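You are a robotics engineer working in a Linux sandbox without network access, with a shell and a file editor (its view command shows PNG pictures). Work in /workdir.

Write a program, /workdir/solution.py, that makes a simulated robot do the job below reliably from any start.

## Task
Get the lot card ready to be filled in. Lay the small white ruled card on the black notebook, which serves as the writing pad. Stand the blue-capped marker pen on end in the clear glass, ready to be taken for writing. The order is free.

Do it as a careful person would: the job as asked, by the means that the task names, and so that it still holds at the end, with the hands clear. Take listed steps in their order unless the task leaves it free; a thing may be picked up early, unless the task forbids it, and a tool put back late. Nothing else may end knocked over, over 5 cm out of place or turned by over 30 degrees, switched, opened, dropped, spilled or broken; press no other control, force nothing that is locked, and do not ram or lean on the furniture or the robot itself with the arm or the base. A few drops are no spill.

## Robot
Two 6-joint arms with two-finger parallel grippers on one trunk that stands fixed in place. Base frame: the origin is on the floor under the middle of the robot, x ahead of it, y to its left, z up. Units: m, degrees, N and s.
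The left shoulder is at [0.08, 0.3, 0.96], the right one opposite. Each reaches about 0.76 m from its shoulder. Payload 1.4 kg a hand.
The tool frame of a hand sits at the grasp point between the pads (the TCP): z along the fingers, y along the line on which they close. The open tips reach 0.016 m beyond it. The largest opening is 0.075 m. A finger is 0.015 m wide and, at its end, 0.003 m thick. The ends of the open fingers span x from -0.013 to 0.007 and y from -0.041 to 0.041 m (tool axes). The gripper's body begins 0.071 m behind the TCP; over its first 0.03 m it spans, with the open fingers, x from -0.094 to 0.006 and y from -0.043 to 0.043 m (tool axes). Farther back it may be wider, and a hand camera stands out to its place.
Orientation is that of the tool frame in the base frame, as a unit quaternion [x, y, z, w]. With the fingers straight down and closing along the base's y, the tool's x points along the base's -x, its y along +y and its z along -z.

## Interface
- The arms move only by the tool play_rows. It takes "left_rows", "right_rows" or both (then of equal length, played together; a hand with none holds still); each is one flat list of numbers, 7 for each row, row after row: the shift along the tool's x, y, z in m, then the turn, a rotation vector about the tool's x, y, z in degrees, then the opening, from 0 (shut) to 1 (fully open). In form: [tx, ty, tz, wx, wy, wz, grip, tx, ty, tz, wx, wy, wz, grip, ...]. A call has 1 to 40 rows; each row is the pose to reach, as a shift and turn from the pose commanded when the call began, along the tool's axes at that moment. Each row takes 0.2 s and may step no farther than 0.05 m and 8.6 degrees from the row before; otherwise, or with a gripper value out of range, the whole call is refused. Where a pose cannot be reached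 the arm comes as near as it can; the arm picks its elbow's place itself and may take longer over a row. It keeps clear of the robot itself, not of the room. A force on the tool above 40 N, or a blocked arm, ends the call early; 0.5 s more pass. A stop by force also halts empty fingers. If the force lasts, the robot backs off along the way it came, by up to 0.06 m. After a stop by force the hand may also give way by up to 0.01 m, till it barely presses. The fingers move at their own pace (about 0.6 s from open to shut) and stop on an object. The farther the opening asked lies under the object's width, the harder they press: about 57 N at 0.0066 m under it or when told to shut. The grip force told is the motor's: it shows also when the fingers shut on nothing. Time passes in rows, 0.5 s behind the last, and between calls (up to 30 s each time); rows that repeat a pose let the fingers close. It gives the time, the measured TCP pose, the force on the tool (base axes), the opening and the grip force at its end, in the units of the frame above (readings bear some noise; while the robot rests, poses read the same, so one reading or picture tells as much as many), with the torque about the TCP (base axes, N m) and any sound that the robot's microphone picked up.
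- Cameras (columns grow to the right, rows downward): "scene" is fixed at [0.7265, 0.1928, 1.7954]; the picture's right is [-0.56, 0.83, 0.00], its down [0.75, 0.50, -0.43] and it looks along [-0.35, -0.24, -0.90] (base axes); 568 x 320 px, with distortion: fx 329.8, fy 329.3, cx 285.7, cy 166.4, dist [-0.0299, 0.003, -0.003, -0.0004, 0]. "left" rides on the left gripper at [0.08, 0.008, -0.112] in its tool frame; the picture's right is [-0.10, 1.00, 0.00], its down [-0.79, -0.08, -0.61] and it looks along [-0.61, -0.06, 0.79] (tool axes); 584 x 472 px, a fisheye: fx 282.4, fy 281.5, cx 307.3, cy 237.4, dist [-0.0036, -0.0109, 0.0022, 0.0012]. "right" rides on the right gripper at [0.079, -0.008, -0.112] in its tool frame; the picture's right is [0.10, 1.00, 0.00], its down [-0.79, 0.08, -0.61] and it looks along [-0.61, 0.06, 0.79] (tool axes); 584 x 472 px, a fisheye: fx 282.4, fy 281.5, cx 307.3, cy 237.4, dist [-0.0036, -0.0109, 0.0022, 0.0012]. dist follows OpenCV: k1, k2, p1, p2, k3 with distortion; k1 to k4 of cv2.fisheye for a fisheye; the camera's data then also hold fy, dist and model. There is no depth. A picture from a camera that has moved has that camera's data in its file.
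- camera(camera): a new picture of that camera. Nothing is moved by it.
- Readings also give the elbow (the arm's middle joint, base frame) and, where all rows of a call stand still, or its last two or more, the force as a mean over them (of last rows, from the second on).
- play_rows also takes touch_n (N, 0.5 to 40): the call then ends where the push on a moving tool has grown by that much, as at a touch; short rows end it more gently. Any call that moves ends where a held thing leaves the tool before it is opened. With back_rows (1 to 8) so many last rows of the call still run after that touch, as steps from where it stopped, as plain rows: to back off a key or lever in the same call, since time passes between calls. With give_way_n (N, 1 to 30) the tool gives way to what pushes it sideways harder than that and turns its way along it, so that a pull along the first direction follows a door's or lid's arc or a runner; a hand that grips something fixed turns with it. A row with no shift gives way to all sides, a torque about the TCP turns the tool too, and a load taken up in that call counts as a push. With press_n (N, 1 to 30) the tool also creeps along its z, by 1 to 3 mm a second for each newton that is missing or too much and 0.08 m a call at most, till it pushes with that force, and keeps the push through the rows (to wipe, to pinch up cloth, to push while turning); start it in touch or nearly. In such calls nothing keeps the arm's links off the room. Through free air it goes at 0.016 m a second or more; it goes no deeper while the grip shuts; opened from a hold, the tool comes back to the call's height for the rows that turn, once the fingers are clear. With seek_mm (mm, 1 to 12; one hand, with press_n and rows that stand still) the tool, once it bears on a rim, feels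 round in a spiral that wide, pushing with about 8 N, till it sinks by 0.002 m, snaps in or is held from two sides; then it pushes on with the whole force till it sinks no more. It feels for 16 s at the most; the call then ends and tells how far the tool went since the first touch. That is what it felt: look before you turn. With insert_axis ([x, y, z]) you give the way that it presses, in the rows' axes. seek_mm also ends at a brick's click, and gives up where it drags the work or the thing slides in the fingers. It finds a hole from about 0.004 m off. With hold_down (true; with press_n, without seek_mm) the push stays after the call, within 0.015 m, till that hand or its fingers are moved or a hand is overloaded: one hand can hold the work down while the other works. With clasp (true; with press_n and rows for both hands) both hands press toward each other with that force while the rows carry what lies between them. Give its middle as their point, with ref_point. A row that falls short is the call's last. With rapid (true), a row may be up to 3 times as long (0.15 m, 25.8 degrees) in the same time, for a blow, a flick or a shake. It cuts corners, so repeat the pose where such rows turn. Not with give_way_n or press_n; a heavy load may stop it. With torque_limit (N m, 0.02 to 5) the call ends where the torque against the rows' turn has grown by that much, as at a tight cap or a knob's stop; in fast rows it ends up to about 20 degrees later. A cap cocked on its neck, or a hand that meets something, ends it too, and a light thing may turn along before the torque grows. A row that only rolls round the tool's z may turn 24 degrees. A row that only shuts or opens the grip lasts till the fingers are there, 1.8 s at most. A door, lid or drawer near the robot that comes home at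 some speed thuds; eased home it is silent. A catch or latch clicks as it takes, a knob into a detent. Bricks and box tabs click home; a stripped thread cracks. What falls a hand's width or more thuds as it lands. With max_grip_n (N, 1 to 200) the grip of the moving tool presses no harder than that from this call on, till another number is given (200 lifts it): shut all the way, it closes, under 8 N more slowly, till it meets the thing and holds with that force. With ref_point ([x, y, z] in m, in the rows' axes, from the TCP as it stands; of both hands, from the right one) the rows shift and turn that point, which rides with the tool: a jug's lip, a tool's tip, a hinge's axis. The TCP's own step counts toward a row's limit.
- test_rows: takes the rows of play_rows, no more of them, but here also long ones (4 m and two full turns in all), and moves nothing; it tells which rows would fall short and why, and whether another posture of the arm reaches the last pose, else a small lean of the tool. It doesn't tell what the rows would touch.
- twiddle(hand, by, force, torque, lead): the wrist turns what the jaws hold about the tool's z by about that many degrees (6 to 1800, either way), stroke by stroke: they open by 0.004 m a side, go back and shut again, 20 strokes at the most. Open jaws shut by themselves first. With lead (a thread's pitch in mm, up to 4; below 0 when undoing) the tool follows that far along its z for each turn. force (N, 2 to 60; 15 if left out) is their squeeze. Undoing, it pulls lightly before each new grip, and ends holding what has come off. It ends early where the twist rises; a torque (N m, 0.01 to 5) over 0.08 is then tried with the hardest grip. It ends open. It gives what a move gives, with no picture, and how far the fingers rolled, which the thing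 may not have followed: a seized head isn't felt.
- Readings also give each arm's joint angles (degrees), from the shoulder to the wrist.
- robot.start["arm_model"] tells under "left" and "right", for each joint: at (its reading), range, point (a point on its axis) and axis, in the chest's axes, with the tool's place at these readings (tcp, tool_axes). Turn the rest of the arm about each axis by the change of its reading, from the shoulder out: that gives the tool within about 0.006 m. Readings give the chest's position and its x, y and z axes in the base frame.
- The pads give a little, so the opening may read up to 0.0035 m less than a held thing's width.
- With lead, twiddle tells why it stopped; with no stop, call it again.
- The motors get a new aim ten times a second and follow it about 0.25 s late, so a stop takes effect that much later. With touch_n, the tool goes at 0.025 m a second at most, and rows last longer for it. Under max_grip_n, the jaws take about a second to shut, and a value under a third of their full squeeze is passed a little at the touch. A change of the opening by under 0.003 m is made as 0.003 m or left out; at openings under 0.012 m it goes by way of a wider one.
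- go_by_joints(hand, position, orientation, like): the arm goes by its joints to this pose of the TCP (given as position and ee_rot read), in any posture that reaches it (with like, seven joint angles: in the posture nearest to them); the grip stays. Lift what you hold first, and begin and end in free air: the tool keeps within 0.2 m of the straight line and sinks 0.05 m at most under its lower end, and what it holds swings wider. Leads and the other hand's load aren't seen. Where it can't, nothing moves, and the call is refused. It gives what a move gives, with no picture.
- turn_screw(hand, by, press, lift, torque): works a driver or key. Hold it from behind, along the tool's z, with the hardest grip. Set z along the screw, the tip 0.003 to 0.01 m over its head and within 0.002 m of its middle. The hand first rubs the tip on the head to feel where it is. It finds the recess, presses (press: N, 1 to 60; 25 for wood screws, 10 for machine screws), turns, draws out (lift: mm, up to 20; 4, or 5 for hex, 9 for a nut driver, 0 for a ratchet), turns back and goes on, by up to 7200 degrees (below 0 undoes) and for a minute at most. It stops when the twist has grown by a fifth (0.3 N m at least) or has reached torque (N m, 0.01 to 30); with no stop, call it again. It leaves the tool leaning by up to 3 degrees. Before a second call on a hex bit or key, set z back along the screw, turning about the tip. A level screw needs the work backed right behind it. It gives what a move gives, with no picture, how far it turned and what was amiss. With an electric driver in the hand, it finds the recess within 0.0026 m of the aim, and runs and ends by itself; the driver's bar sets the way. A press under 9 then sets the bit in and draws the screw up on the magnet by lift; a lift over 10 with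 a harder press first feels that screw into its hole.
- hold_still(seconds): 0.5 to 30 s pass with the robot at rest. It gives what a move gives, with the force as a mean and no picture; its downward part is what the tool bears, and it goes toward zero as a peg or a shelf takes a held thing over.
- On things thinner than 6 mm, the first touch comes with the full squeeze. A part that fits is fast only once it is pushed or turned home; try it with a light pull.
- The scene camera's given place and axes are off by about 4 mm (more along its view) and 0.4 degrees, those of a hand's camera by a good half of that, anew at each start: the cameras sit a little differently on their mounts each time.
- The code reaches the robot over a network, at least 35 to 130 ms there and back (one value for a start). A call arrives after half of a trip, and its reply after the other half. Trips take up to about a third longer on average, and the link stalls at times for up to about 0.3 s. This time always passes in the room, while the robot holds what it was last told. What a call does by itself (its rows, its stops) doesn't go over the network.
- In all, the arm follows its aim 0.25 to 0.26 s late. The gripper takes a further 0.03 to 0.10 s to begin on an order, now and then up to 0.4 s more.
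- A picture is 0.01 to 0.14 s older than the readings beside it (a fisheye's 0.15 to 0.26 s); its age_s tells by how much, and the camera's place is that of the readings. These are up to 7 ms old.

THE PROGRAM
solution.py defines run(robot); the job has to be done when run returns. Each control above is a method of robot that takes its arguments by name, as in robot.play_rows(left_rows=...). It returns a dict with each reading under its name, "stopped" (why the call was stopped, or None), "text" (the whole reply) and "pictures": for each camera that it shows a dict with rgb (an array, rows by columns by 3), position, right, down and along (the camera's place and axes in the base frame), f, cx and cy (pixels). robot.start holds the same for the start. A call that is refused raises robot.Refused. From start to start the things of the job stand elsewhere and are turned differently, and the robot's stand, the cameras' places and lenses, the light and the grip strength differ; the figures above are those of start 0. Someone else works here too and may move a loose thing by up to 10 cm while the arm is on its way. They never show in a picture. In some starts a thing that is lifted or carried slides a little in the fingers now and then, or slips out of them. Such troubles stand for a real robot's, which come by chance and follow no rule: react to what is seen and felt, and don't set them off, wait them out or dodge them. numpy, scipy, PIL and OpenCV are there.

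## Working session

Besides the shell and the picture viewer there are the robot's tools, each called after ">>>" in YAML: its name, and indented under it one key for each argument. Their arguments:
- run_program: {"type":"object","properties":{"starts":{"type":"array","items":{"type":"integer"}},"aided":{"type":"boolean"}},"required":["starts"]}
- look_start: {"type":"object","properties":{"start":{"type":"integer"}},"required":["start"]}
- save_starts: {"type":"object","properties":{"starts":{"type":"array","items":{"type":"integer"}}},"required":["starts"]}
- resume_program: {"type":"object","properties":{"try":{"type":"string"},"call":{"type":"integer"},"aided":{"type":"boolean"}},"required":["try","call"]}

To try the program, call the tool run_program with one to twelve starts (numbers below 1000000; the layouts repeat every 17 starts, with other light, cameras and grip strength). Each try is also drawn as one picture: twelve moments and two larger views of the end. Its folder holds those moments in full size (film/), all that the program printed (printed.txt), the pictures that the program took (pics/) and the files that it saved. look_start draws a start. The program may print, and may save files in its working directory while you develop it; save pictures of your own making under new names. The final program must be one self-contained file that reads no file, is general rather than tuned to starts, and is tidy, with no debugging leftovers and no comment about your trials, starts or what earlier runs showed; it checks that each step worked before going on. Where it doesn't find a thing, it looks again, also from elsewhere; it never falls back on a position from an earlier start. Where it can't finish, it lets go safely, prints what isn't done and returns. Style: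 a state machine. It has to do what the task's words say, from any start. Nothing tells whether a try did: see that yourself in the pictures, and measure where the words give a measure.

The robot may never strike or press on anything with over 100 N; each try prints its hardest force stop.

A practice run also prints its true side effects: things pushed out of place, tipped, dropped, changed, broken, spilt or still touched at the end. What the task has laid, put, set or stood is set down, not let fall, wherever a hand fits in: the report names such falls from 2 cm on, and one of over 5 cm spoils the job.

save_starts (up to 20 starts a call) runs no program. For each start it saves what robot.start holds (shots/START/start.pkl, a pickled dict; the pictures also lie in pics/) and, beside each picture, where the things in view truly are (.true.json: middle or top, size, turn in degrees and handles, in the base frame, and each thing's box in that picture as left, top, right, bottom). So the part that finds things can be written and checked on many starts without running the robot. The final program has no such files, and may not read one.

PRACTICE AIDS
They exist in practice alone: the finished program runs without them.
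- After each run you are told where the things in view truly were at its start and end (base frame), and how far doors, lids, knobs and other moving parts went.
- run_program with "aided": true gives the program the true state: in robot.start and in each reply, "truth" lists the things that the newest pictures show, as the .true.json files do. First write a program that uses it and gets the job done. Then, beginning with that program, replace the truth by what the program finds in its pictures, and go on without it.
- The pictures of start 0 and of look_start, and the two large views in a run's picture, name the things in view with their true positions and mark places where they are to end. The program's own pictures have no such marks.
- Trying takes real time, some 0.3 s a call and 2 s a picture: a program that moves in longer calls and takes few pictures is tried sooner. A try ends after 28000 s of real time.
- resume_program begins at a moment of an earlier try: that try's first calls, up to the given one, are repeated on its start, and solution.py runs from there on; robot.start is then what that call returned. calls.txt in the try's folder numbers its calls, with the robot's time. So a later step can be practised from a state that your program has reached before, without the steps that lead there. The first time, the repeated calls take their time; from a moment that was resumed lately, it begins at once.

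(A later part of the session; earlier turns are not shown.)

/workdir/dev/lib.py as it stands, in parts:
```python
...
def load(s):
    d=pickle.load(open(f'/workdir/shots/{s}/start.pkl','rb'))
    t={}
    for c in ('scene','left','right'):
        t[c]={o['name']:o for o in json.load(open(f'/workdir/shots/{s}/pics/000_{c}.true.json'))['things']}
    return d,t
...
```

View /workdir/v/a.png

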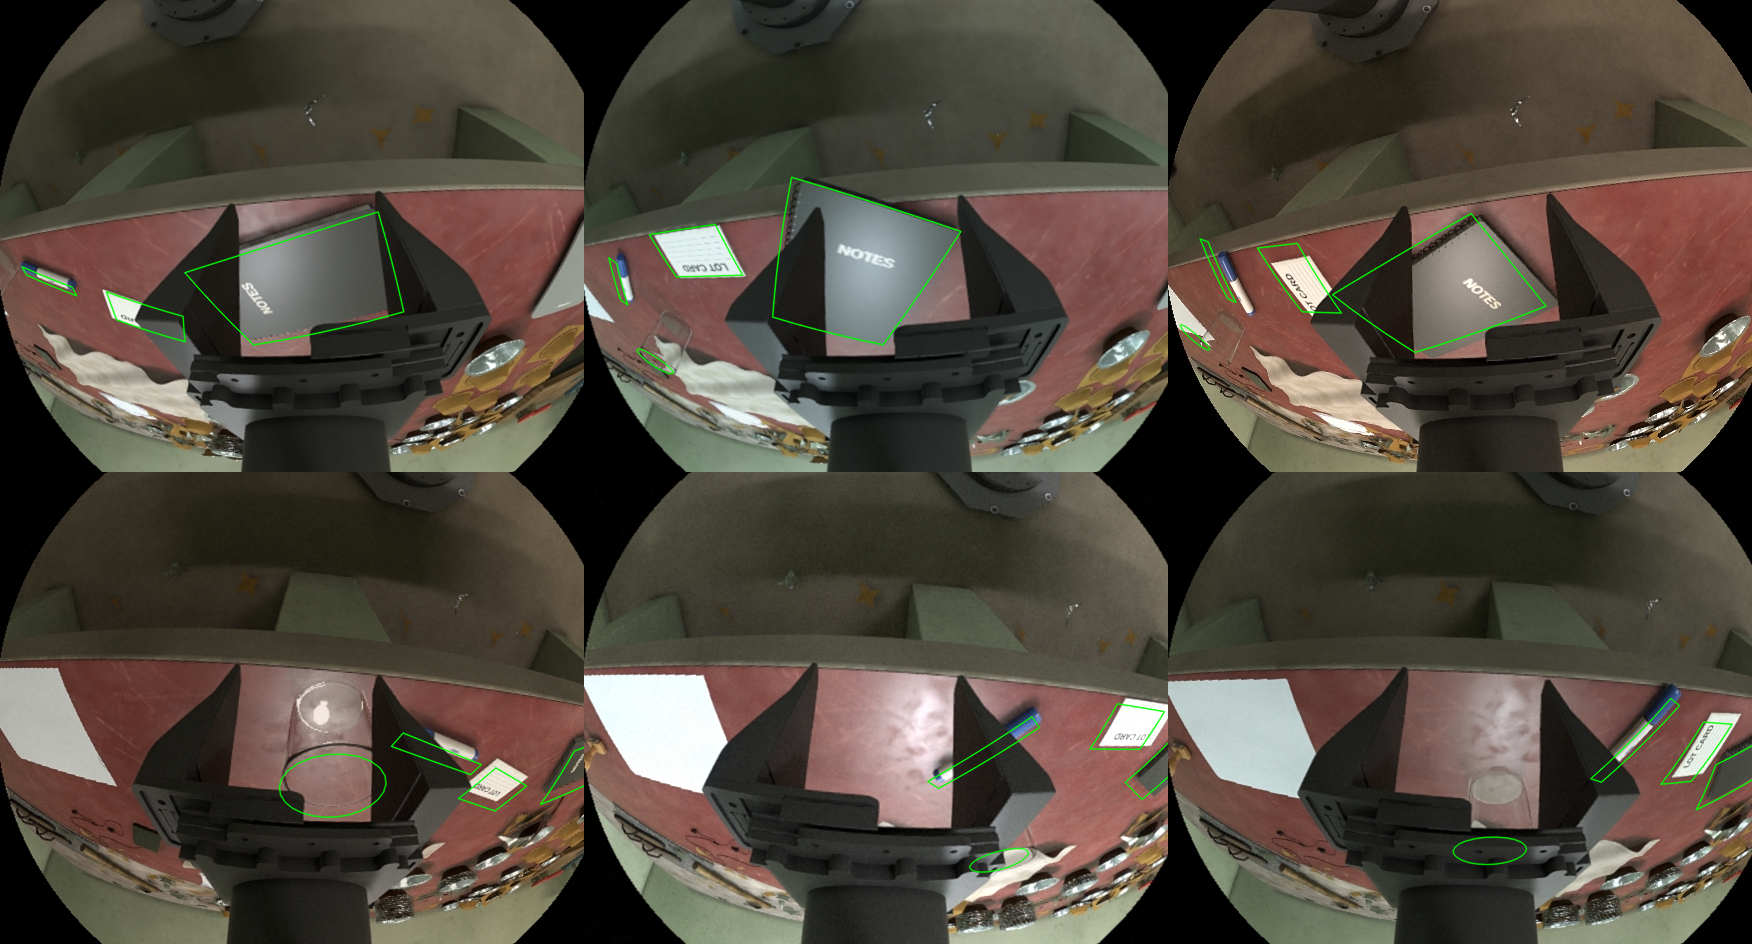

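```bash
cd /workdir; cat > dev/kin.py <<'EOF'
import numpy as np
from scipy.spatial.transform import Rotation as Rot
J=[0,1,3,4,5,6]
def rodr(a,t):
    K=np.array([[0,-a[2],a[1]],[a[2],0,-a[0]],[-a[1],a[0],0]]); return np.eye(3)+np.sin(t)*K+(1-np.cos(t))*K@K
class Arm:
    def __init__(s,start,side):
        m=start['arm_model'][side]; c=np.array(start['chest position'])
        s.q0=np.radians(np.array(m['at'])[J]); s.rng=np.radians(np.array(m['range'])[J])
        s.pt=np.array(m['point'])[J]+c; s.ax=np.array(m['axis'])[J]; s.ax/=np.linalg.norm(s.ax,axis=1)[:,None]
        s.tcp=np.array(m['tcp'])+c; s.R0=Rot.from_matrix(np.array(m['tool_axes']).T).as_matrix()
    def fk(s,q,jac=False):
        R=np.eye(3); t=np.zeros(3); P=[];A=[]
        for i in range(6):
            P.append(R@s.pt[i]+t); A.append(R@s.ax[i])
            r=rodr(s.ax[i],q[i]-s.q0[i]); t=t+R@(s.pt[i]-r@s.pt[i]); R=R@r
        p=R@s.tcp+t; Rt=R@s.R0
        if jac:
            P=np.array(P);A=np.array(A)
            return p,Rt,np.vstack([np.cross(A,p-P).T,A.T]),P
        return p,Rt
    def ik(s,p,R,q=None,it=60):
        q=s.q0.copy() if q is None else q.copy()
        W=np.array([1,1,1,.25,.25,.25])
        for _ in range(it):
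            pc,Rc,Jm,_=s.fk(q,True)
            e=np.r_[p-pc,Rot.from_matrix(R@Rc.T).as_rotvec()]*W
            if np.abs(e).max()<2e-4: return q,True
            Jw=Jm*W[:,None]
            dq=np.linalg.solve(Jw.T@Jw+1e-4*np.eye(6),Jw.T@e)
            dq*=min(1,.4/np.abs(dq).max())
            q=np.clip(q+dq,s.rng[:,0],s.rng[:,1])
        return q,False
    def margin(s,q): return np.degrees(np.minimum(q-s.rng[:,0],s.rng[:,1]-q).min())
def frame(z,x):
    z=np.array(z,float); z/=np.linalg.norm(z); x=np.array(x,float); x=x-z*(x@z); x/=np.linalg.norm(x)
    return np.array([x,np.cross(z,x),z]).T
EOF
cat > dev/reach.py <<'EOF'
import sys; sys.path.insert(0,'dev')
from lib import *; from kin import *
d,t=load(0)
np.set_printoptions(precision=0,suppress=True,linewidth=200)
for side in ('left',):
  a=Arm(d,side)
  for sg in (1,-1):
    print(side,'camera to', 'left' if sg>0 else 'right')
    for pos in ([.44,.05,.79],[.44,-.05,.79],[.44,.18,.79],[.5,.05,.79],[.48,.28,.82],[.48,.4,.82],[.58,.22,.82]):
      for tilt in (0,10,20,30):
        out=[]
        for hd in (-60,-45,-30,-15,0,15,30,45):
            h=np.radians(hd); tt=np.radians(tilt)
            z=[np.cos(h)*np.cos(tt),np.sin(h)*np.cos(tt),-np.sin(tt)]
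            R=frame(z,sg*np.array([-np.sin(h),np.cos(h),0]))
            q=a.q0.copy(); q[3]=-0.7; q[5]=-sg*1.4
            q,ok=a.ik(np.array(pos),R,q)
            if not ok:
                q=a.q0.copy(); q[3]=-0.7; q[5]=sg*1.4
                q,ok=a.ik(np.array(pos),R,q)
            out.append('%3d'%a.margin(q) if ok else '  .')
            if hd==0: qq=np.degrees(q)
        print(pos,tilt,' '.join(out),qq)
EOF
python3 dev/reach.py
```

```text
left camera to left
[0.44, 0.05, 0.79] 0   .   .   .   .   .   .   2   . [ 54.  72. 118. -88. 144. -90.]
[0.44, 0.05, 0.79] 10   .   .   .   .  10  20   9   . [ 54.  61. 123. -77. 143. -77.]
[0.44, 0.05, 0.79] 20   8   3   7  17  33  26  18  11 [ 53.  51. 124. -54. 138. -66.]
[0.44, 0.05, 0.79] 30  11  23  28  37  45  34  28  23 [ 51.  45. 121. -34. 132. -58.]
[0.44, -0.05, 0.79] 0   .   .   .   .   7  10   .   . [ 62.  76.  95. -81. 152. -90.]
[0.44, -0.05, 0.79] 10   .   0   6  16  28  14   .   . [ 61.  66. 100. -56. 150. -72.]
[0.44, -0.05, 0.79] 20  17  17  24  36  33  22   .   . [ 60.  59.  99. -32. 145. -59.]
[0.44, -0.05, 0.79] 30  19  29  40  52  40  31  19   . [ 59.  55.  95. -12. 138. -50.]
[0.44, 0.18, 0.79] 0   .   .   .   .   .   .   .   . [ 38.  73. 150. -88. 128. -90.]
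[0.44, 0.18, 0.79] 10   .   .   .   .   .   0  17   8 [ 37.  62. 146. -88. 127. -82.]
[0.44, 0.18, 0.79] 20   .   .   .   .   5  24  24  18 [ 36.  50. 147. -82. 124. -76.]
[0.44, 0.18, 0.79] 30   .   9  13  17  28  39  33  28 [ 35.  39. 145. -59. 120. -71.]
[0.5, 0.05, 0.79] 0   .   .   .   .   .   6   8   . [ 47.  73. 108. -88. 137. -90.]
[0.5, 0.05, 0.79] 10   1   .   .   5  16  25  12   . [ 47.  63. 113. -72. 136. -80.]
[0.5, 0.05, 0.79] 20  13  15  16  23  36  31  21   . [ 46.  55. 114. -51. 133. -70.]
[0.5, 0.05, 0.79] 30   8  20  31  41  50  38  30  16 [ 45.  50. 111. -31. 128. -64.]
[0.48, 0.28, 0.82] 0   .   .   .   .   .   .   .   . [ 14.  64. 162. -88. 104. -90.]
[0.48, 0.28, 0.82] 10   .   .   .   .   .   .   8  18 [ 14.  55. 151. -88. 104. -87.]
[0.48, 0.28, 0.82] 20   .   0   8   2   5  16  33  25 [ 14.  42. 150. -82. 103. -85.]
[0.48, 0.28, 0.82] 30   .   .  10  23  26  33  44  34 [ 13.  31. 148. -59. 101. -83.]
[0.48, 0.4, 0.82] 0   .   .   .   .   .   .   .   . [-13.  63. 167. -88.  77. -90.]
[0.48, 0.4, 0.82] 10   .   .   2   .   .   .   .   8 [-12.  55. 152. -88.  78. -92.]
[0.48, 0.4, 0.82] 20   .   .   .  11   5   7  17  33 [-12.  42. 151. -83.  79. -94.]
[0.48, 0.4, 0.82] 30   .   .   .   9  22  29  35  45 [-11.  31. 149. -59.  80. -96.]
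[0.58, 0.22, 0.82] 0   .   .   .   .   .   0   8  15 [ 19.  65. 119. -88. 109. -90.]
[0.58, 0.22, 0.82] 10   6  13   6   5   9  18  32  18 [ 19.  56. 123. -78. 109. -87.]
[0.58, 0.22, 0.82] 20   .   9  19  23  28  38  37  24 [ 19.  48. 123. -60. 108. -83.]
[0.58, 0.22, 0.82] 30   .   2  16  26  37  48  43  33 [ 18.  42. 119. -40. 106. -81.]
left camera to right
[0.44, 0.05, 0.79] 0   .   .   .   .   .   .   .   . [ 44.  71. 142. -88. 134.  90.]
[0.44, 0.05, 0.79] 10   3   .   .   .   .   7   .   . [ 44.  61. 139. -88. 133.  99.]
[0.44, 0.05, 0.79] 20  25  11   4   5  10   .   .   . [ 43.  50. 140. -74. 130. 107.]
[0.44, 0.05, 0.79] 30  46  32  25  18   4   .   .   . [ 41.  40. 139. -51. 125. 114.]
[0.44, -0.05, 0.79] 0   .   .   .   .   .   .   .   . [ 55.  72. 116. -88. 145.  90.]
[0.44, -0.05, 0.79] 10   8   1   .   2  13   .   .   . [ 55.  61. 121. -75. 144. 104.]
[0.44, -0.05, 0.79] 20  27  19  17  15   2   .   .   . [ 54.  52. 121. -52. 139. 115.]
[0.44, -0.05, 0.79] 30  43  33  22  10   .   .   .   . [ 52.  46. 119. -31. 133. 118.]
[0.44, 0.18, 0.79] 0   .   .   .   .   .   .   .   . [ 20.  77. 175. -88. 110.  90.]
[0.44, 0.18, 0.79] 10  15   .   .   .   .   .   .   . [ 19.  64. 166. -88. 109.  94.]
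[0.44, 0.18, 0.79] 20  28  17   0   .   .   1   .   . [ 19.  53. 156. -88. 108.  97.]
[0.44, 0.18, 0.79] 30  36  35  23  14  14   4   .   . [ 18.  39. 155. -73. 105.  99.]
[0.5, 0.05, 0.79] 0   .   .   .   .   .   .   .   . [ 37.  71. 126. -88. 127.  90.]
[0.5, 0.05, 0.79] 10  16   5   .   .   1  12   .   . [ 37.  61. 128. -87. 126.  97.]
[0.5, 0.05, 0.79] 20  37  24  16  15  14   0   .   . [ 36.  52. 129. -67. 124. 104.]
[0.5, 0.05, 0.79] 30  49  42  31  21   8   .   .   . [ 35.  44. 127. -46. 120. 109.]
[0.48, 0.28, 0.82] 0   .   .   .   .   .   .   .   . [ -5.  63. 168. -88.  85.  90.]
[0.48, 0.28, 0.82] 10  11  21   2   .   .   .   .   6 [ -5.  55. 154. -88.  85.  89.]
[0.48, 0.28, 0.82] 20  20  29  26  11   3   3  10   . [ -5.  42. 152. -84.  85.  88.]
[0.48, 0.28, 0.82] 30  30  37  39  30  25  18   4   . [ -5.  31. 150. -61.  86.  88.]
[0.48, 0.4, 0.82] 0   .   2   .   .   .   .   .   . [-30.  64. 145. -88.  60.  90.]
[0.48, 0.4, 0.82] 10   9  11  23   5   .   .   .   . [-29.  54. 143. -88.  61.  84.]
[0.48, 0.4, 0.82] 20  18  20  29  29  14   6   5  11 [-29.  42. 144. -73.  63.  79.]
[0.48, 0.4, 0.82] 30  28  29  37  43  34  28  19   5 [-28.  33. 141. -51.  66.  75.]
[0.58, 0.22, 0.82] 0  16   7   .   .   .   .   .   0 [  6.  65. 125. -88.  96.  90.]
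[0.58, 0.22, 0.82] 10  20  29  16   8   5   6  15   3 [  6.  55. 127. -83.  96.  91.]
[0.58, 0.22, 0.82] 20  26  39  36  27  23  17   6   . [  6.  47. 128. -64.  95.  92.]
[0.58, 0.22, 0.82] 30  34  45  46  35  25  14   .   . [  5.  40. 124. -45.  95.  93.]
```

```bash
cd /workdir; cat > dev/base.py <<'EOF'
import numpy as np, cv2, json, pickle
from scipy.spatial.transform import Rotation as Rot
np.set_printoptions(precision=4,suppress=True,linewidth=200)
def frame(z,x):
    z=np.array(z,float); z/=np.linalg.norm(z); x=np.array(x,float); x=x-z*(x@z); x/=np.linalg.norm(x)
    return np.array([x,np.cross(z,x),z]).T
DOWN=frame([0,0,-1],[-1,0,0])
def rz(d): return Rot.from_euler('z',d,degrees=True).as_matrix()
def ry(d): return Rot.from_euler('y',d,degrees=True).as_matrix()
def rx(d): return Rot.from_euler('x',d,degrees=True).as_matrix()
LOG=[]
class Hand:
    def __init__(s,robot,side):
        s.robot=robot; s.side=side; s.read(robot.start); s.cp=s.p.copy(); s.cR=s.R.copy(); s.g=min(1,s.w/0.075)
    def read(s,r):
        s.r=r; s.p=np.array(r[s.side+'_position']); s.R=Rot.from_quat(r[s.side+'_ee_rot']).as_matrix()
        s.F=np.array(r[s.side+'_ft_force']); s.w=r[s.side+'_grip_width']; s.q=np.array(r[s.side+'_joint angles'])
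    def rows(s,p,R,g,step=0.04,n=1):
        dp=s.cR.T@(p-s.cp); w=Rot.from_matrix(s.cR.T@R).as_rotvec(degrees=True)
        n=max(n,int(np.ceil(np.linalg.norm(dp)/step)),int(np.ceil(np.linalg.norm(w)/8)))
        return [float(v) for i in range(1,n+1) for v in (*(dp*i/n),*(w*i/n),g)]
    def move(s,p=None,R=None,g=None,step=0.04,n=1,tag='',**kw):
        p=s.cp if p is None else np.array(p,float); R=s.cR if R is None else R; s.g=s.g if g is None else g
        r=s.robot.play_rows(**{s.side+'_rows':s.rows(p,R,s.g,step,n)},**kw); s.read(r)
        s.cp,s.cR=p.copy(),R.copy()
        print(tag,s.side,'t',r['time'],'cmd',p,'err mm',((s.p-p)*1000).round(1),'rot',Rot.from_matrix(s.R@R.T).as_rotvec(degrees=True).round(1),'F',s.F,'w',s.w,'stop',r['stopped'],list(r.get('pictures',{})))
        if r['stopped']: print(r['text']); s.cp=s.p.copy()
        return r
def shot(robot,c):
    r=robot.camera(camera=c); LOG.append({k:v for k,v in r.items()}); return r
def dump():
    pickle.dump(LOG,open('log.pkl','wb'))
def truth(r): return {o['name']:o for o in r['truth']} if isinstance(r['truth'],list) else r['truth']
EOF
cat > dev/e1.py <<'EOF'
def run(robot):
    L=Hand(robot,'left'); Rr=Hand(robot,'right')
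    print(type(robot.start['truth']), str(robot.start['truth'])[:300])
    T=truth(robot.start); c=np.array(T['lot card']['centre'])
    r=L.move(); print(r['text'])
    L.move([.35,.42,1.0],DOWN); Rr.move([.35,-.42,1.0],DOWN)
    r=shot(robot,'scene'); print(r['text'], r.keys())
    L.move([.45,.15,1.0]); shot(robot,'left')
    L.move([c[0],c[1],.93],g=0,n=5); shot(robot,'left')
    L.move([c[0],c[1],.83]); shot(robot,'left')
    for z in (.815,.81,.805,.80,.795,.79,.785,.78):
        L.move([c[0],c[1],z],n=2)
    shot(robot,'left')
    for x in (.58,.55,.52):
        L.move([x,c[1],.78],step=.01)
    shot(robot,'left'); r=shot(robot,'scene'); print(truth(r)['lot card'])
    L.move([.52,c[1],.83])
    L.move([.52,c[1],.77],touch_n=5,step=.005)
    L.move()
    L.move(press_n=5,n=5)
    L.move([.52,c[1],.9])
    r=shot(robot,'scene'); print(truth(r)['lot card'])
    dump()
EOF
cat dev/base.py dev/e1.py > solution.py
```

```text
(no output)
```

>>> run_program:
  starts: [0]
  aided: true

```text
start 0: the program ran to its end; ended at 29 s after 30 calls; force stops 0; side effects: none; picture: runs/002_start0/film.png
truly, at the start (base frame, m): lot card middle [0.613, 0.03, 0.783], turned -113.0 degrees; notebook middle [0.554, 0.275, 0.788], turned -164.0 degrees; marker pen middle [0.516, -0.134, 0.791], turned -109.0 degrees; tumbler middle [0.481, -0.27, 0.828], turned 128.0 degrees; paper offcut middle [0.752, 0.273, 0.785], turned -90.0 degrees; paper offcut middle [0.763, 0.218, 0.787], turned -89.0 degrees; paper offcut middle [0.773, 0.28, 0.787], turned -90.0 degrees; paper offcut middle [0.77, 0.316, 0.809], turned -99.0 degrees; paper offcut middle [0.766, 0.329, 0.784], turned -90.0 degrees; long paper trimming middle [0.786, 0.26, 0.792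], its own corners [[0.718, 0.316, 0.79], [0.75, 0.27, 0.796], [0.86, 0.21, 0.785], [0.729, 0.325, 0.789]], 100% lying open; paper offcut middle [0.784, 0.274, 0.789], turned -89.0 degrees; kitchen scale tare button middle [0.494, 0.685, 0.801], slid to -0.0 (shut 0.0, open 0.002); paper offcut middle [0.801, 0.237, 0.787], turned -90.0 degrees
truly, at the end (base frame, m): lot card middle [0.613, 0.03, 0.783], turned -113.0 degrees; notebook middle [0.554, 0.275, 0.788], turned -164.0 degrees; marker pen middle [0.516, -0.134, 0.791], turned -109.0 degrees; tumbler middle [0.481, -0.27, 0.828], turned 128.0 degrees; paper offcut middle [0.752, 0.273, 0.785], turned -90.0 degrees
truly, parts that move: kitchen scale tare button slides from 0 (shut) to 2 (open) mm: -0 at the start, -0 to -0 on the way, -0 at the end
cmd [0.613 0.03  0.93 ] err mm [-188.5  202.9   62.3] rot [-0.2 -0.5  0. ] F [-0.9  0.3 -1. ] w 0.0 stop None []
 left t 8.3 cmd [0.613 0.03  0.83 ] err mm [-183.9  201.2   67.9] rot [-0.3 -1.5 -0.1] F [ 1.4 -0.5  1.7] w 0.0 stop None []
 left t 9.5 cmd [0.613 0.03  0.815] err mm [-184.   201.3   67.9] rot [-0.2 -1.3 -0.1] F [ 0.8 -0.4  1.3] w 0.0 stop None []
 left t 10.6 cmd [0.613 0.03  0.81 ] err mm [-183.6  201.4   67.7] rot [-0.2 -1.3 -0.1] F [0.2 0.7 1.6] w 0.0 stop None []
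 left t 11.6 cmd [0.613 0.03  0.805] err mm [-183.8  201.4   68.3] rot [-0.2 -1.3 -0.1] F [-0.2 -0.2  2.2] w 0.0 stop None []
 left t 12.6 cmd [0.613 0.03  0.8  ] err mm [-183.7  201.5   68. ] rot [-0.3 -1.3  0. ] F [ 0.7 -1.   2.5] w 0.0 stop None []
 left t 13.6 cmd [0.613 0.03  0.795] err mm [-184.4  201.3   68.1] rot [-0.3 -1.1 -0.1] F [3.7 0.5 1.7] w 0.0 stop None []
 left t 14.7 cmd [0.613 0.03  0.79 ] err mm [-183.7  201.1   68.7] rot [-0.3 -1.3 -0.1] F [ 0.  -0.4  1.7] w 0.0 stop None []
 left t 15.7 cmd [0.613 0.03  0.785] err mm [-183.2  201.4   68.5] rot [-0.3 -1.3  0. ] F [-0.7 -0.3  1.3] w 0.0 stop None []
 left t 16.7 cmd [0.613 0.03  0.78 ] err mm [-182.8  201.4   68.3] rot [-0.3 -1.3  0. ] F [-0.1 -0.2  1.4] w 0.0 stop None []
 left t 18.3 cmd [0.58 0.03 0.78] err mm [-185.1  202.5   58.8] rot [-0.1  0.1 -0.2] F [ 6.1  0.8 -0.7] w 0.0 stop None []
 left t 19.5 cmd [0.55 0.03 0.78] err mm [-185.6  203.4   59. ] rot [-0.1  0.  -0.1] F [ 4.   0.3 -0.4] w 0.0 stop None []
 left t 20.9 cmd [0.52 0.03 0.78] err mm [-185.3  202.8   60.2] rot [-0.1  0.  -0.1] F [ 3.   0.8 -1.7] w 0.0 stop None []
{'name': 'lot card', 'centre': [0.613, 0.03, 0.783], 'size': [0.127, 0.076, 0.002], 'yaw': -113.0, 'tilt': 0, 'foot_top_z': [0.782, 0.784]}
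 left t 22.2 cmd [0.52 0.03 0.83] err mm [-188.1  202.7   56.4] rot [-0.1  0.1 -0.1] F [ 0.5  0.5 -1.9] w 0.0 stop None []
 left t 25.3 cmd [0.52 0.03 0.77] err mm [-182.9  201.3   66.3] rot [-0.3 -1.1 -0.1] F [0.6 0.5 1.2] w 0.0 stop None []
 left t 26.1 cmd [0.52 0.03 0.77] err mm [-183.   201.3   66.3] rot [-0.3 -1.1 -0.1] F [-0.8 -0.3  1.9] w 0.0 stop None []
 left t 27.7 cmd [0.52 0.03 0.77] err mm [-182.7  201.2   51.1] rot [-0.3 -1.  -0.1] F [-1.4  1.   1.7] w 0.0 stop None []
 left t 29.2 cmd [0.52 0.03 0.9 ] err mm [-188.5  201.7   41.4] rot [ 0.   0.2 -0.1] F [ 4.9 -0.1 -1. ] w 0.0 stop None []
{'name': 'lot card', 'centre': [0.613, 0.03, 0.783], 'size': [0.127, 0.076, 0.002], 'yaw': -113.0, 'tilt': 0, 'foot_top_z': [0.782, 0.784]}
```

```bash
cd /workdir; ls runs/* runs/002_start0/pics; head -c 6000 runs/002_start0/printed.txt; head -12 runs/002_start0/calls.txt | cut -c1-300
```

```text
runs/002_start0:
calls.txt
film
film.png
log.pkl
pics
printed.txt
solution.py

runs/002_start0/pics:
000_left.json
000_left.png
000_right.json
000_right.png
000_scene.json
000_scene.png
004_scene.json
004_scene.png
006_left.json
006_left.png
008_left.json
008_left.png
010_left.json
010_left.png
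021_left.json
021_left.png
026_left.json
026_left.png
027_scene.json
027_scene.png
034_scene.json
034_scene.png
<class 'list'> [{'name': 'lot card', 'centre': [0.613, 0.03, 0.783], 'size': [0.127, 0.076, 0.002], 'yaw': -113.0, 'tilt': 0, 'foot_top_z': [0.782, 0.784]}, {'name': 'notebook', 'centre': [0.554, 0.275, 0.788], 'size': [0.155, 0.21, 0.013], 'yaw': -164.0, 'tilt': 0, 'foot_top_z': [0.782, 0.795]}, {'name': 'marker 
 left t 0.8 cmd [0.3973 0.2992 0.8847] err mm [0.  0.1 0. ] rot [0. 0. 0.] F [ 0.4 -0.1  1.5] w 0.075 stop None []
time: 0.8
left_position: [0.3973, 0.2993, 0.8847]
left_ee_rot: [0.002, 1.0, -0.005, 0.001]
left_ft_force: [0.4, -0.1, 1.5]
left_mean force: [0.3, 0.31, -0.15]
left_moment: [-0.02, -0.02, -0.01]
left_grip_width: 0.075
left_grasp_force: 0.2
left_joint angles: [-0.1, 26.7, 0.0, 93.3, 59.9, 89.5, -0.3]
left_elbow: [0.1989, 0.2998, 1.1962]
right_position: [0.3964, -0.2985, 0.884]
right_ee_rot: [-0.005, 1.0, -0.001, -0.001]
right_ft_force: [-0.6, -0.7, -0.8]
right_mean force: [-0.31, -0.27, -0.12]
right_moment: [-0.03, -0.03, -0.03]
right_grip_width: 0.075
right_grasp_force: 0.1
right_joint angles: [0.3, 26.8, 0.0, 93.4, 59.9, 90.1, -0.2]
right_elbow: [0.1991, -0.299, 1.1958]
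left joints allow a turn about the tool's z of: [120.0, -120.0]
chest position: [-0.0, 0.0, 0.96]
chest axes: [[1.0, 0.0, 0.0], [0.0, 1.0, 0.0], [0.0, 0.0, 1.0]]
 left t 2.4 cmd [0.35 0.42 1.  ] err mm [ 1.4 -2.2 -5. ] rot [-0.3  0.7  0.1] F [-1.2 -0.5 -1.9] w 0.075 stop None []
 right t 4.1 cmd [ 0.35 -0.42  1.  ] err mm [-1.6 -0.4 -3.9] rot [0.  0.8 0.2] F [-3.2  1.4 -3.2] w 0.075 stop None []
taken dict_keys(['stopped', 'text', 'taken', 'truth', 'pictures'])
 left t 6.0 cmd [0.45 0.15 1.  ] err mm [-33.6  87.5  -2.5] rot [-0.3 -0.5 -0.3] F [-7.2  2.4 -3.8] w 0.075 stop None []
 left t 7.0 cmd [0.613 0.03  0.93 ] err mm [-188.5  202.9   62.3] rot [-0.2 -0.5  0. ] F [-0.9  0.3 -1. ] w 0.0 stop None []
 left t 8.3 cmd [0.613 0.03  0.83 ] err mm [-183.9  201.2   67.9] rot [-0.3 -1.5 -0.1] F [ 1.4 -0.5  1.7] w 0.0 stop None []
 left t 9.5 cmd [0.613 0.03  0.815] err mm [-184.   201.3   67.9] rot [-0.2 -1.3 -0.1] F [ 0.8 -0.4  1.3] w 0.0 stop None []
 left t 10.6 cmd [0.613 0.03  0.81 ] err mm [-183.6  201.4   67.7] rot [-0.2 -1.3 -0.1] F [0.2 0.7 1.6] w 0.0 stop None []
 left t 11.6 cmd [0.613 0.03  0.805] err mm [-183.8  201.4   68.3] rot [-0.2 -1.3 -0.1] F [-0.2 -0.2  2.2] w 0.0 stop None []
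 left t 12.6 cmd [0.613 0.03  0.8  ] err mm [-183.7  201.5   68. ] rot [-0.3 -1.3  0. ] F [ 0.7 -1.   2.5] w 0.0 stop None []
 left t 13.6 cmd [0.613 0.03  0.795] err mm [-184.4  201.3   68.1] rot [-0.3 -1.1 -0.1] F [3.7 0.5 1.7] w 0.0 stop None []
 left t 14.7 cmd [0.613 0.03  0.79 ] err mm [-183.7  201.1   68.7] rot [-0.3 -1.3 -0.1] F [ 0.  -0.4  1.7] w 0.0 stop None []
 left t 15.7 cmd [0.613 0.03  0.785] err mm [-183.2  201.4   68.5] rot [-0.3 -1.3  0. ] F [-0.7 -0.3  1.3] w 0.0 stop None []
 left t 16.7 cmd [0.613 0.03  0.78 ] err mm [-182.8  201.4   68.3] rot [-0.3 -1.3  0. ] F [-0.1 -0.2  1.4] w 0.0 stop None []
 left t 18.3 cmd [0.58 0.03 0.78] err mm [-185.1  202.5   58.8] rot [-0.1  0.1 -0.2] F [ 6.1  0.8 -0.7] w 0.0 stop None []
 left t 19.5 cmd [0.55 0.03 0.78] err mm [-185.6  203.4   59. ] rot [-0.1  0.  -0.1] F [ 4.   0.3 -0.4] w 0.0 stop None []
 left t 20.9 cmd [0.52 0.03 0.78] err mm [-185.3  202.8   60.2] rot [-0.1  0.  -0.1] F [ 3.   0.8 -1.7] w 0.0 stop None []
{'name': 'lot card', 'centre': [0.613, 0.03, 0.783], 'size': [0.127, 0.076, 0.002], 'yaw': -113.0, 'tilt': 0, 'foot_top_z': [0.782, 0.784]}
 left t 22.2 cmd [0.52 0.03 0.83] err mm [-188.1  202.7   56.4] rot [-0.1  0.1 -0.1] F [ 0.5  0.5 -1.9] w 0.0 stop None []
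 left t 25.3 cmd [0.52 0.03 0.77] err mm [-182.9  201.3   66.3] rot [-0.3 -1.1 -0.1] F [0.6 0.5 1.2] w 0.0 stop None []
 left t 26.1 cmd [0.52 0.03 0.77] err mm [-183.   201.3   66.3] rot [-0.3 -1.1 -0.1] F [-0.8 -0.3  1.9] w 0.0 stop None []
 left t 27.7 cmd [0.52 0.03 0.77] err mm [-182.7  201.2   51.1] rot [-0.3 -1.  -0.1] F [-1.4  1.   1.7] w 0.0 stop None []
 left t 29.2 cmd [0.52 0.03 0.9 ] err mm [-188.5  201.7   41.4] rot [ 0.   0.2 -0.1] F [ 4.9 -0.1 -1. ] w 0.0 stop None []
{'name': 'lot card', 'centre': [0.613, 0.03, 0.783], 'size': [0.127, 0.076, 0.002], 'yaw': -113.0, 'tilt': 0, 'foot_top_z': [0.782, 0.784]}
1 0.8 s play_rows
2 2.4 s play_rows
3 4.1 s play_rows
4 4.2 s camera
5 6.0 s play_rows
6 6.2 s camera
7 7.0 s play_rows
8 7.1 s camera
9 8.3 s play_rows
10 8.5 s camera
11 9.5 s play_rows
12 10.6 s play_rows
```

```bash
cd /workdir; python3 - <<'EOF'
s=open('dev/base.py').read()
s=s.replace("        if r['stopped']: print(r['text']); s.cp=s.p.copy()\n","        extra(r)\n        if r['stopped']: s.cp=s.p.copy()\n")
s+='''
def extra(r):
    for l in r['text'].split('\\n'):
        if not l.startswith(('time:','left_','right_','chest ','left joints allow','right joints allow')): print('   >>',l)
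'''
open('dev/base.py','w').write(s)
EOF
cat > dev/e1.py <<'EOF'
def run(robot):
    L=Hand(robot,'left'); Rr=Hand(robot,'right')
    T=truth(robot.start); c=np.array(T['lot card']['centre'])
    L.move([.35,.42,1.0],DOWN); Rr.move([.35,-.42,1.0],DOWN)
    r=robot.test_rows(left_rows=L.rows(np.array([.45,.15,1.0]),DOWN,1)); print(r)
    r=L.move([.45,.15,1.0]); print(r)
    r=robot.test_rows(left_rows=L.rows(np.array([.6,.03,.93]),DOWN,1)); print(r)
EOF
cat dev/base.py dev/e1.py > solution.py
python3 - <<'EOF'
import sys; sys.path.insert(0,'/workdir/dev')
from lib import *; from kin import *
d,t=load(0); a=Arm(d,'left')
D=frame([0,0,-1],[-1,0,0])
for p in ([.35,.42,1],[.45,.15,1],[.416,.2375,.9975],[.613,.03,.93],[.613,.03,.8],[.55,.03,.8],[.55,.03,.9],[.65,-.05,.8]):
    q,ok=a.ik(np.array(p),D); print(p,ok,np.degrees(q).round(1))
EOF
```

```text
[0.35, 0.42, 1] True [-19.8  18.6  78.2  83.1  90.  -19.8]
[0.45, 0.15, 1] False [19.1 56.6 11.9 88.  90.  19.1]
[0.416, 0.2375, 0.9975] False [ 8.9 31.6 60.1 88.  90.   8.9]
[0.613, 0.03, 0.93] False [24.3 76.4  2.  88.  89.9 24.7]
[0.613, 0.03, 0.8] False [24.3 88.1  2.  85.5 90.  24.6]
[0.55, 0.03, 0.8] False [26.8 86.3  4.6 86.7 90.  27. ]
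[0.55, 0.03, 0.9] False [26.8 77.6  2.  88.  89.9 27.1]
[0.65, -0.05, 0.8] False [28.9 88.7  2.  82.5 90.  29.4]
```

>>> run_program:
  starts: [0]
  aided: true

```text
start 0: the program ran to its end; ended at 5 s after 5 calls; force stops 0; side effects: none; picture: runs/003_start0/film.png
truly, at the start (base frame, m): lot card middle [0.613, 0.03, 0.783], turned -113.0 degrees; notebook middle [0.554, 0.275, 0.788], turned -164.0 degrees; marker pen middle [0.516, -0.134, 0.791], turned -109.0 degrees; tumbler middle [0.481, -0.27, 0.828], turned 128.0 degrees; paper offcut middle [0.752, 0.273, 0.785], turned -90.0 degrees; paper offcut middle [0.763, 0.218, 0.787], turned -89.0 degrees; paper offcut middle [0.773, 0.28, 0.787], turned -90.0 degrees; paper offcut middle [0.77, 0.316, 0.809], turned -99.0 degrees; paper offcut middle [0.766, 0.329, 0.784], turned -90.0 degrees; long paper trimming middle [0.786, 0.26, 0.792], its own corners [[0.718, 0.316, 0.79], [0.75, 0.27, 0.796], [0.86, 0.21, 0.785], [0.729, 0.325, 0.789]], 100% lying open; paper offcut middle [0.784, 0.274, 0.789], turned -89.0 degrees; kitchen scale tare button middle [0.494, 0.685, 0.801], slid to -0.0 (shut 0.0, open 0.002); paper offcut middle [0.801, 0.237, 0.787], turned -90.0 degrees
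truly, at the end (base frame, m): lot card middle [0.613, 0.03, 0.783], turned -113.0 degrees; notebook middle [0.554, 0.275, 0.788], turned -164.0 degrees; marker pen middle [0.516, -0.134, 0.791], turned -109.0 degrees; tumbler middle [0.481, -0.27, 0.828], turned 128.0 degrees; paper offcut middle [0.752, 0.273, 0.785], turned -90.0 degrees; paper offcut middle [0.763, 0.218, 0.787], turned -89.0 degrees; paper offcut middle [0.77, 0.316, 0.809], turned -99.0 degrees; long paper trimming middle [0.786, 0.26, 0.792], its own corners [[0.718, 0.316, 0.79], [0.75, 0.27, 0.796], [0.86, 0.21, 0.785], [0.729, 0.325, 0.789]], 100% lying open; paper offcut middle [0.766, 0.329, 0.784], turned -90.0 degrees; paper offcut middle [0.784, 0.274, 0.789], turned -89.0 degrees; paper offcut middle [0.801, 0.237, 0.787], turned -90.0 degrees
truly, parts that move: kitchen scale tare button slides from 0 (shut) to 2 (open) mm: -0 at the start, -0 to -0 on the way, -0 at the end
[0.779, 0.795]}], 'pictures': {}}
{'stopped': None, 'text': 'left hand would fall short: row 1, 2, 3, 4, 5, 6 (row 1: joint 4 at its end (1 is at the shoulder); short by 0.012 m and 0.0 degrees; no clear posture reaches the last pose from here; it does with the tool turned by [0.0, -30.0, 0.0] degrees about the base axes)', 'left hand would fall short': 'row 1, 2, 3, 4, 5, 6 (row 1: joint 4 at its end (1 is at the shoulder); short by 0.012 m and 0.0 degrees; no clear posture reaches the last pose from here; it does with the tool turned by [0.0, -30.0, 0.0] degrees about the base axes)', 'truth': [{'name': 'lot card', 'centre': [0.613, 0.03, 0.783], 'size': [0.127, 0.076, 0.002], 'yaw': -113.0, 'tilt': 0, 'foot_top_z': [0.782, 0.784]}, {'name': 'notebook', 'centre': [0.554, 0.275, 0.788], 'size': [0.155, 0.21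, 0.013], 'yaw': -164.0, 'tilt': 0, 'foot_top_z': [0.782, 0.795]}, {'name': 'marker pen', 'centre': [0.516, -0.134, 0.791], 'size': [0.135, 0.02, 0.018], 'yaw': -109.0, 'tilt': 0, 'foot_top_z': [0.782, 0.8]}, {'name': 'tumbler', 'centre': [0.481, -0.27, 0.828], 'size': [0.08, 0.078, 0.092], 'yaw': 128.0, 'tilt': 0, 'foot_top_z': [0.782, 0.874]}, {'name': 'paper offcut', 'centre': [0.752, 0.273, 0.785], 'size': [0.052, 0.025, 0.007], 'yaw': -90.0, 'tilt': 2, 'foot_top_z': [0.781, 0.789]}, {'name': 'paper offcut', 'centre': [0.763, 0.218, 0.787], 'size': [0.048, 0.047, 0.01], 'yaw': -89.0, 'tilt': 3, 'foot_top_z': [0.78, 0.794]}, {'name': 'paper offcut', 'centre': [0.773, 0.28, 0.787], 'size': [0.057, 0.046, 0.009], 'yaw': -90.0, 'tilt': 9, 'foot_top_z': [0.778, 0.796]}, {'name': 'paper offcut', 'centre': [0.77, 0.316, 0.809], 'size': [0.061, 0.162, 0.019], 'yaw': -99.0, 'tilt': 66, 'foot_top_z': [0.776, 0.843]}, {'name': 'long paper trimming', 'centre': [0.786, 0.26, 0.792], 'corners': [[0.86, 0.21, 0.785], [0.729, 0.325, 0.789], [0.718, 0.316, 0.79], [0.855, 0.202, 0.786]], 'top_z': 0.796, 'own_corners': [[0.718, 0.316, 0.79], [0.75, 0.27, 0.796], [0.86, 0.21, 0.785], [0.729, 0.325, 0.789]], 'lies_open': 1.0}, {'name': 'paper offcut', 'centre': [0.766, 0.329, 0.784], 'size': [0.075, 0.049, 0.007], 'yaw': -90.0, 'tilt': 6, 'foot_top_z': [0.776, 0.792]}, {'name': 'paper offcut', 'centre': [0.784, 0.274, 0.789], 'size': [0.065, 0.093, 0.008], 'yaw': -89.0, 'tilt': 9, 'foot_top_z': [0.777, 0.802]}, {'name': 'paper offcut', 'centre': [0.801, 0.237, 0.787], 'size': [0.07, 0.073, 0.006], 'yaw': -90.0, 'tilt': 6, 'foot_top_z': [0.779, 0.795]}], 'pictures': {}}
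```

```bash
cd /workdir; python3 - <<'EOF'
import sys; sys.path.insert(0,'/workdir/dev')
from lib import *; from kin import *
d,t=load(0); a=Arm(d,'left')
rs=np.arange(.3,.8,.04)
print('r   ',' '.join('%4d'%(r*100) for r in rs))
for z in (.80,.9,1.0,1.1):
  print('z',z)
  for tilt in (0,10,20,30,40,50,60,75,90):
    tt=np.radians(tilt); D=frame([np.sin(tt),0,-np.cos(tt)],[-np.cos(tt),0,-np.sin(tt)]); o=[]
    for r in rs:
        q,ok=a.ik(np.array([.06+r,.3,z]),D); o.append('%4d'%a.margin(q) if ok else '   .')
    print('%4d'%tilt,' '.join(o))
EOF
```

```text
r      30   34   37   41   45   49   53   57   61   65   69   73   77
z 0.8
   0   49   44   38   31   20    .    .    .    .    .    .    .    .
  10   50   58   53   48   41   31    .    .    .    .    .    .    .
  20   39   49   60   64   59   52   42    .    .    .    .    .    .
  30   29   38   48   59   71   71   64   53    .    .    .    .    .
  40   19   28   37   47   58   70   73   65   53    .    .    .    .
  50    9   18   28   38   48   59   71   69   61   50    .    .    .
  60    2   11   20   30   40   46   52   59   63   55   44    .    .
  75    .    .    .    0    8   15   23   30   37   45   46   34    .
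  90    .    .    .    .    .    .    .    3   12   20   30   31    .
z 0.9
   0   28   24   19   12    .    .    .    .    .    .    .    .    .
  10   39   37   33   29   21    4    .    .    .    .    .    .    .
  20   50   50   48   44   40   33   18    .    .    .    .    .    .
  30   41   50   59   60   57   52   45   33    .    .    .    .    .
  40   31   39   47   57   67   70   65   59   38    .    .    .    .
  50   21   28   36   45   55   66   78   79   64   39    .    .    .
  60   11   18   26   35   44   54   65   76   75   63   37    .    .
  75    .    5   14   23   32   37   41   46   52   59   59   39    .
  90    .    .    .    .    .    5   11   18   24   31   39   47    .
z 1.0
   0    5    1    .    .    .    .    .    .    .    .    .    .    .
  10   16   14   11    4    .    .    .    .    .    .    .    .    .
  20   27   27   25   22   16    .    .    .    .    .    .    .    .
  30   39   40   40   38   35   29   15    .    .    .    .    .    .
  40   50   53   54   54   52   49   43   33    .    .    .    .    .
  50   41   47   53   61   69   67   64   58   41    .    .    .    .
  60   31   36   42   49   58   67   78   79   66   44    .    .    .
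  75   16   20   26   34   42   51   61   66   70   73   54    .    .
  90    1    7   14   22   29   30   33   37   41   47   54   50    .
z 1.1
   0    .    .    .    .    .    .    .    .    .    .    .    .    .
  10    .    .    .    .    .    .    .    .    .    .    .    .    .
  20    4    2    .    .    .    .    .    .    .    .    .    .    .
  30   16   16   15   11    0    .    .    .    .    .    .    .    .
  40   28   30   31   30   27   20    .    .    .    .    .    .    .
  50   41   44   46   47   46   43   38    .    .    .    .    .    .
  60   53   58   61   63   63   63   60   55   29    .    .    .    .
  75   39   42   47   53   60   68   78   83   69   51    .    .    .
  90   23   26   31   37   44   52   56   58   61   66   56   23    .
```

View /workdir/runs/002_start0/film.png

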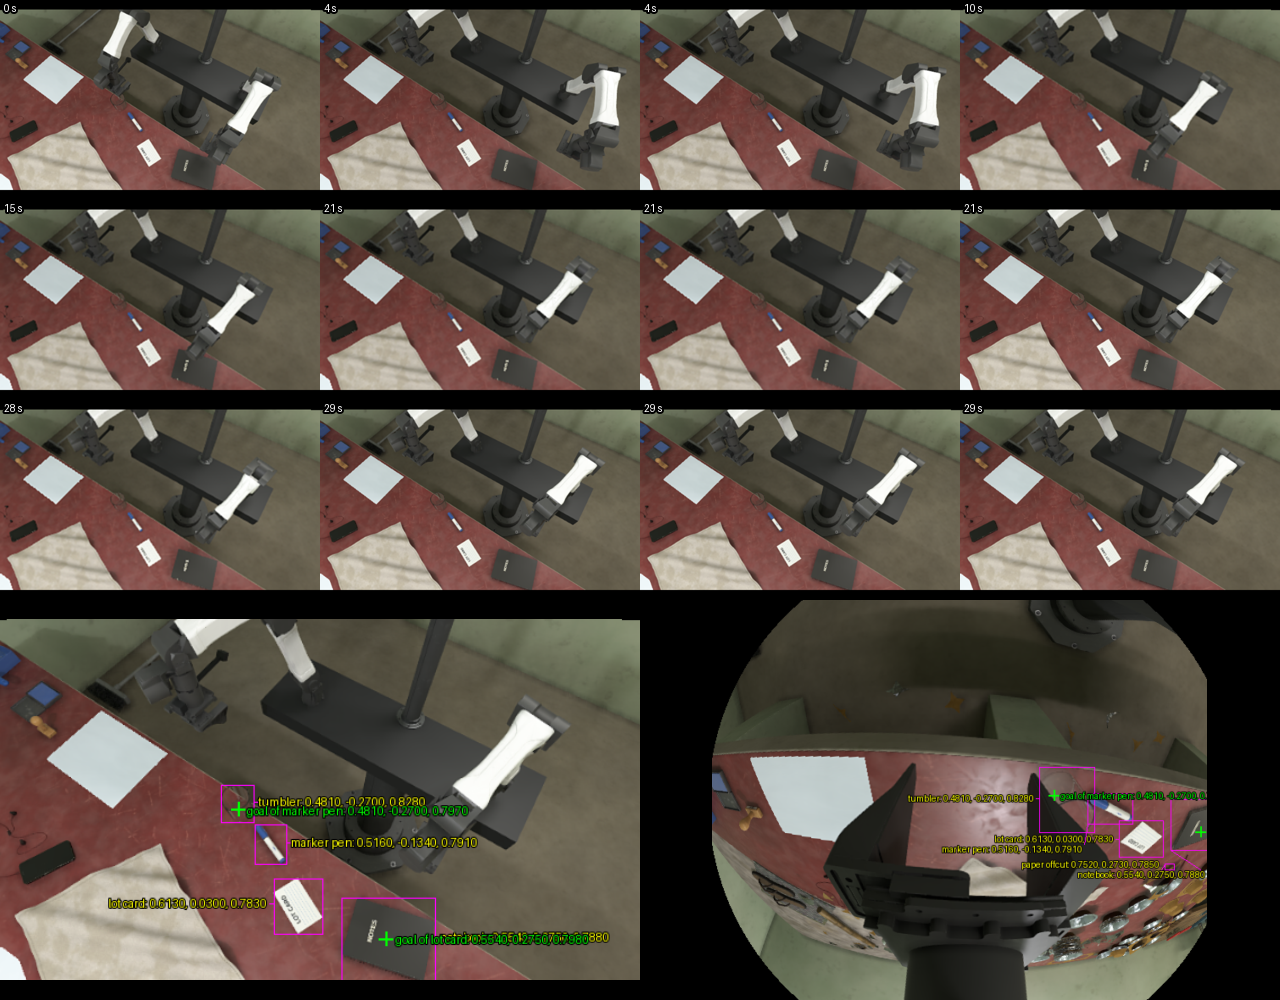

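```bash
cd /workdir; python3 - <<'EOF'
k=open('dev/kin.py').read()
k=k[k.index('J=[0'):k.index('def frame')]
s=open('dev/base.py').read()
s=s.replace('LOG=[]',k+'LOG=[]')
s=s.replace("s.robot=robot; s.side=side;","s.robot=robot; s.side=side; s.arm=Arm(robot.start,side);")
s=s.replace("def shot(robot,c):",'''    def qnow(s): return np.radians(s.q[J])
    def goto(s,p,R,g=None,tag='',seed=None):
        p=np.array(p,float); s.g=s.g if g is None else g
        q0,_=s.arm.ik(s.cp,s.cR,s.qnow()); q1,ok=s.arm.ik(p,R,q0 if seed is None else seed)
        if not ok: print('UNREACHABLE',p); return
        for n in range(1,41):
            P=[s.arm.fk(q0+(q1-q0)*i/n) for i in range(n+1)]
            if max(max(np.linalg.norm(a[0]-b[0])/.04,Rot.from_matrix(a[1].T@b[1]).magnitude()/.135) for a,b in zip(P,P[1:]))<1: break
        rows=[float(v) for a,b in P[1:] for v in (*(s.cR.T@(a-s.cp)),*Rot.from_matrix(s.cR.T@b).as_rotvec(degrees=True),s.g)]
        r=s.robot.play_rows(**{s.side+'_rows':rows}); s.read(r); s.cp,s.cR=p.copy(),R.copy()
        print(tag,s.side,'t',r['time'],'goto',p,'err mm',((s.p-p)*1000).round(1),'rot',Rot.from_matrix(s.R@R.T).as_rotvec(degrees=True).round(1),'F',s.F,'dq',(s.q[J]-np.degrees(q1)).round(1))
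        extra(r); return r
    def radial(s,p,tilt,roll=0,dh=0):
        h=np.degrees(np.arctan2(p[1]-s.arm.pt[0][1],p[0]-s.arm.pt[0][0]))+dh
        return rz(h)@ry(-tilt)@DOWN@rz(roll)
def shot(robot,c,h=None):''')
s=s.replace("LOG.append({k:v for k,v in r.items()})","LOG.append(dict(r,cam=c,state=None if h is None else {k:v for k,v in h.r.items() if k not in ('truth','text')},cmd=None if h is None else (h.cp.copy(),h.cR.copy())))")
open('dev/base.py','w').write(s)
EOF
cat > dev/e1.py <<'EOF'
def run(robot):
    L=Hand(robot,'left'); Rr=Hand(robot,'right')
    T=truth(robot.start); c=np.array(T['lot card']['centre'])
    LOG.append(robot.start)
    for h,sg in ((L,1),(Rr,-1)):
        p=[.32,.5*sg,.98]; h.goto(p,h.radial(p,15))
    shot(robot,'scene')
    for h,sg in ((Rr,-1),(L,1)):
        for p,tl,ro,dh in (([.45,.2,1.0],35,0,0),([.5,.1,.98],40,0,0),([.5,.0,.95],35,0,0),([.45,.1,.95],30,60,0),([.45,.1,.95],30,-60,0),([.42,.15,.95],20,0,0),([.45,.1,.97],55,90,10),([.45,.1,.97],55,-90,-10),([.45,.2,1.0],35,0,0)):
            p=np.array(p)*[1,sg,1]; h.goto(p,h.radial(p,tl,ro,dh)); shot(robot,h.side,h)
        if sg<0: p=[.32,.5*sg,.98]; h.goto(p,h.radial(p,15))
    d=(c-L.arm.pt[0])[:2]; d/=np.linalg.norm(d); a=c[:2]-d*.01
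    R=L.radial(c,40)
    L.goto([*a,.85],R,g=0); shot(robot,'left',L)
    for z in (.82,.81,.805,.80,.795,.79,.785,.78,.775):
        L.move([*a,z],n=2)
    shot(robot,'left',L)
    for x in (.58,.55,.52):
        L.move([x,a[1],.775],step=.01)
    shot(robot,'left',L); r=shot(robot,'scene'); print(truth(r)['lot card'])
    L.move([.52,a[1],.83])
    L.move([.52,a[1],.76],touch_n=5,step=.005)
    L.move()
    L.move(press_n=5,n=5)
    L.move([.52,a[1],.9])
    r=shot(robot,'scene'); print(truth(r)['lot card'])
    dump()
EOF
cat dev/base.py dev/e1.py > solution.py
```

```text
(no output)
```

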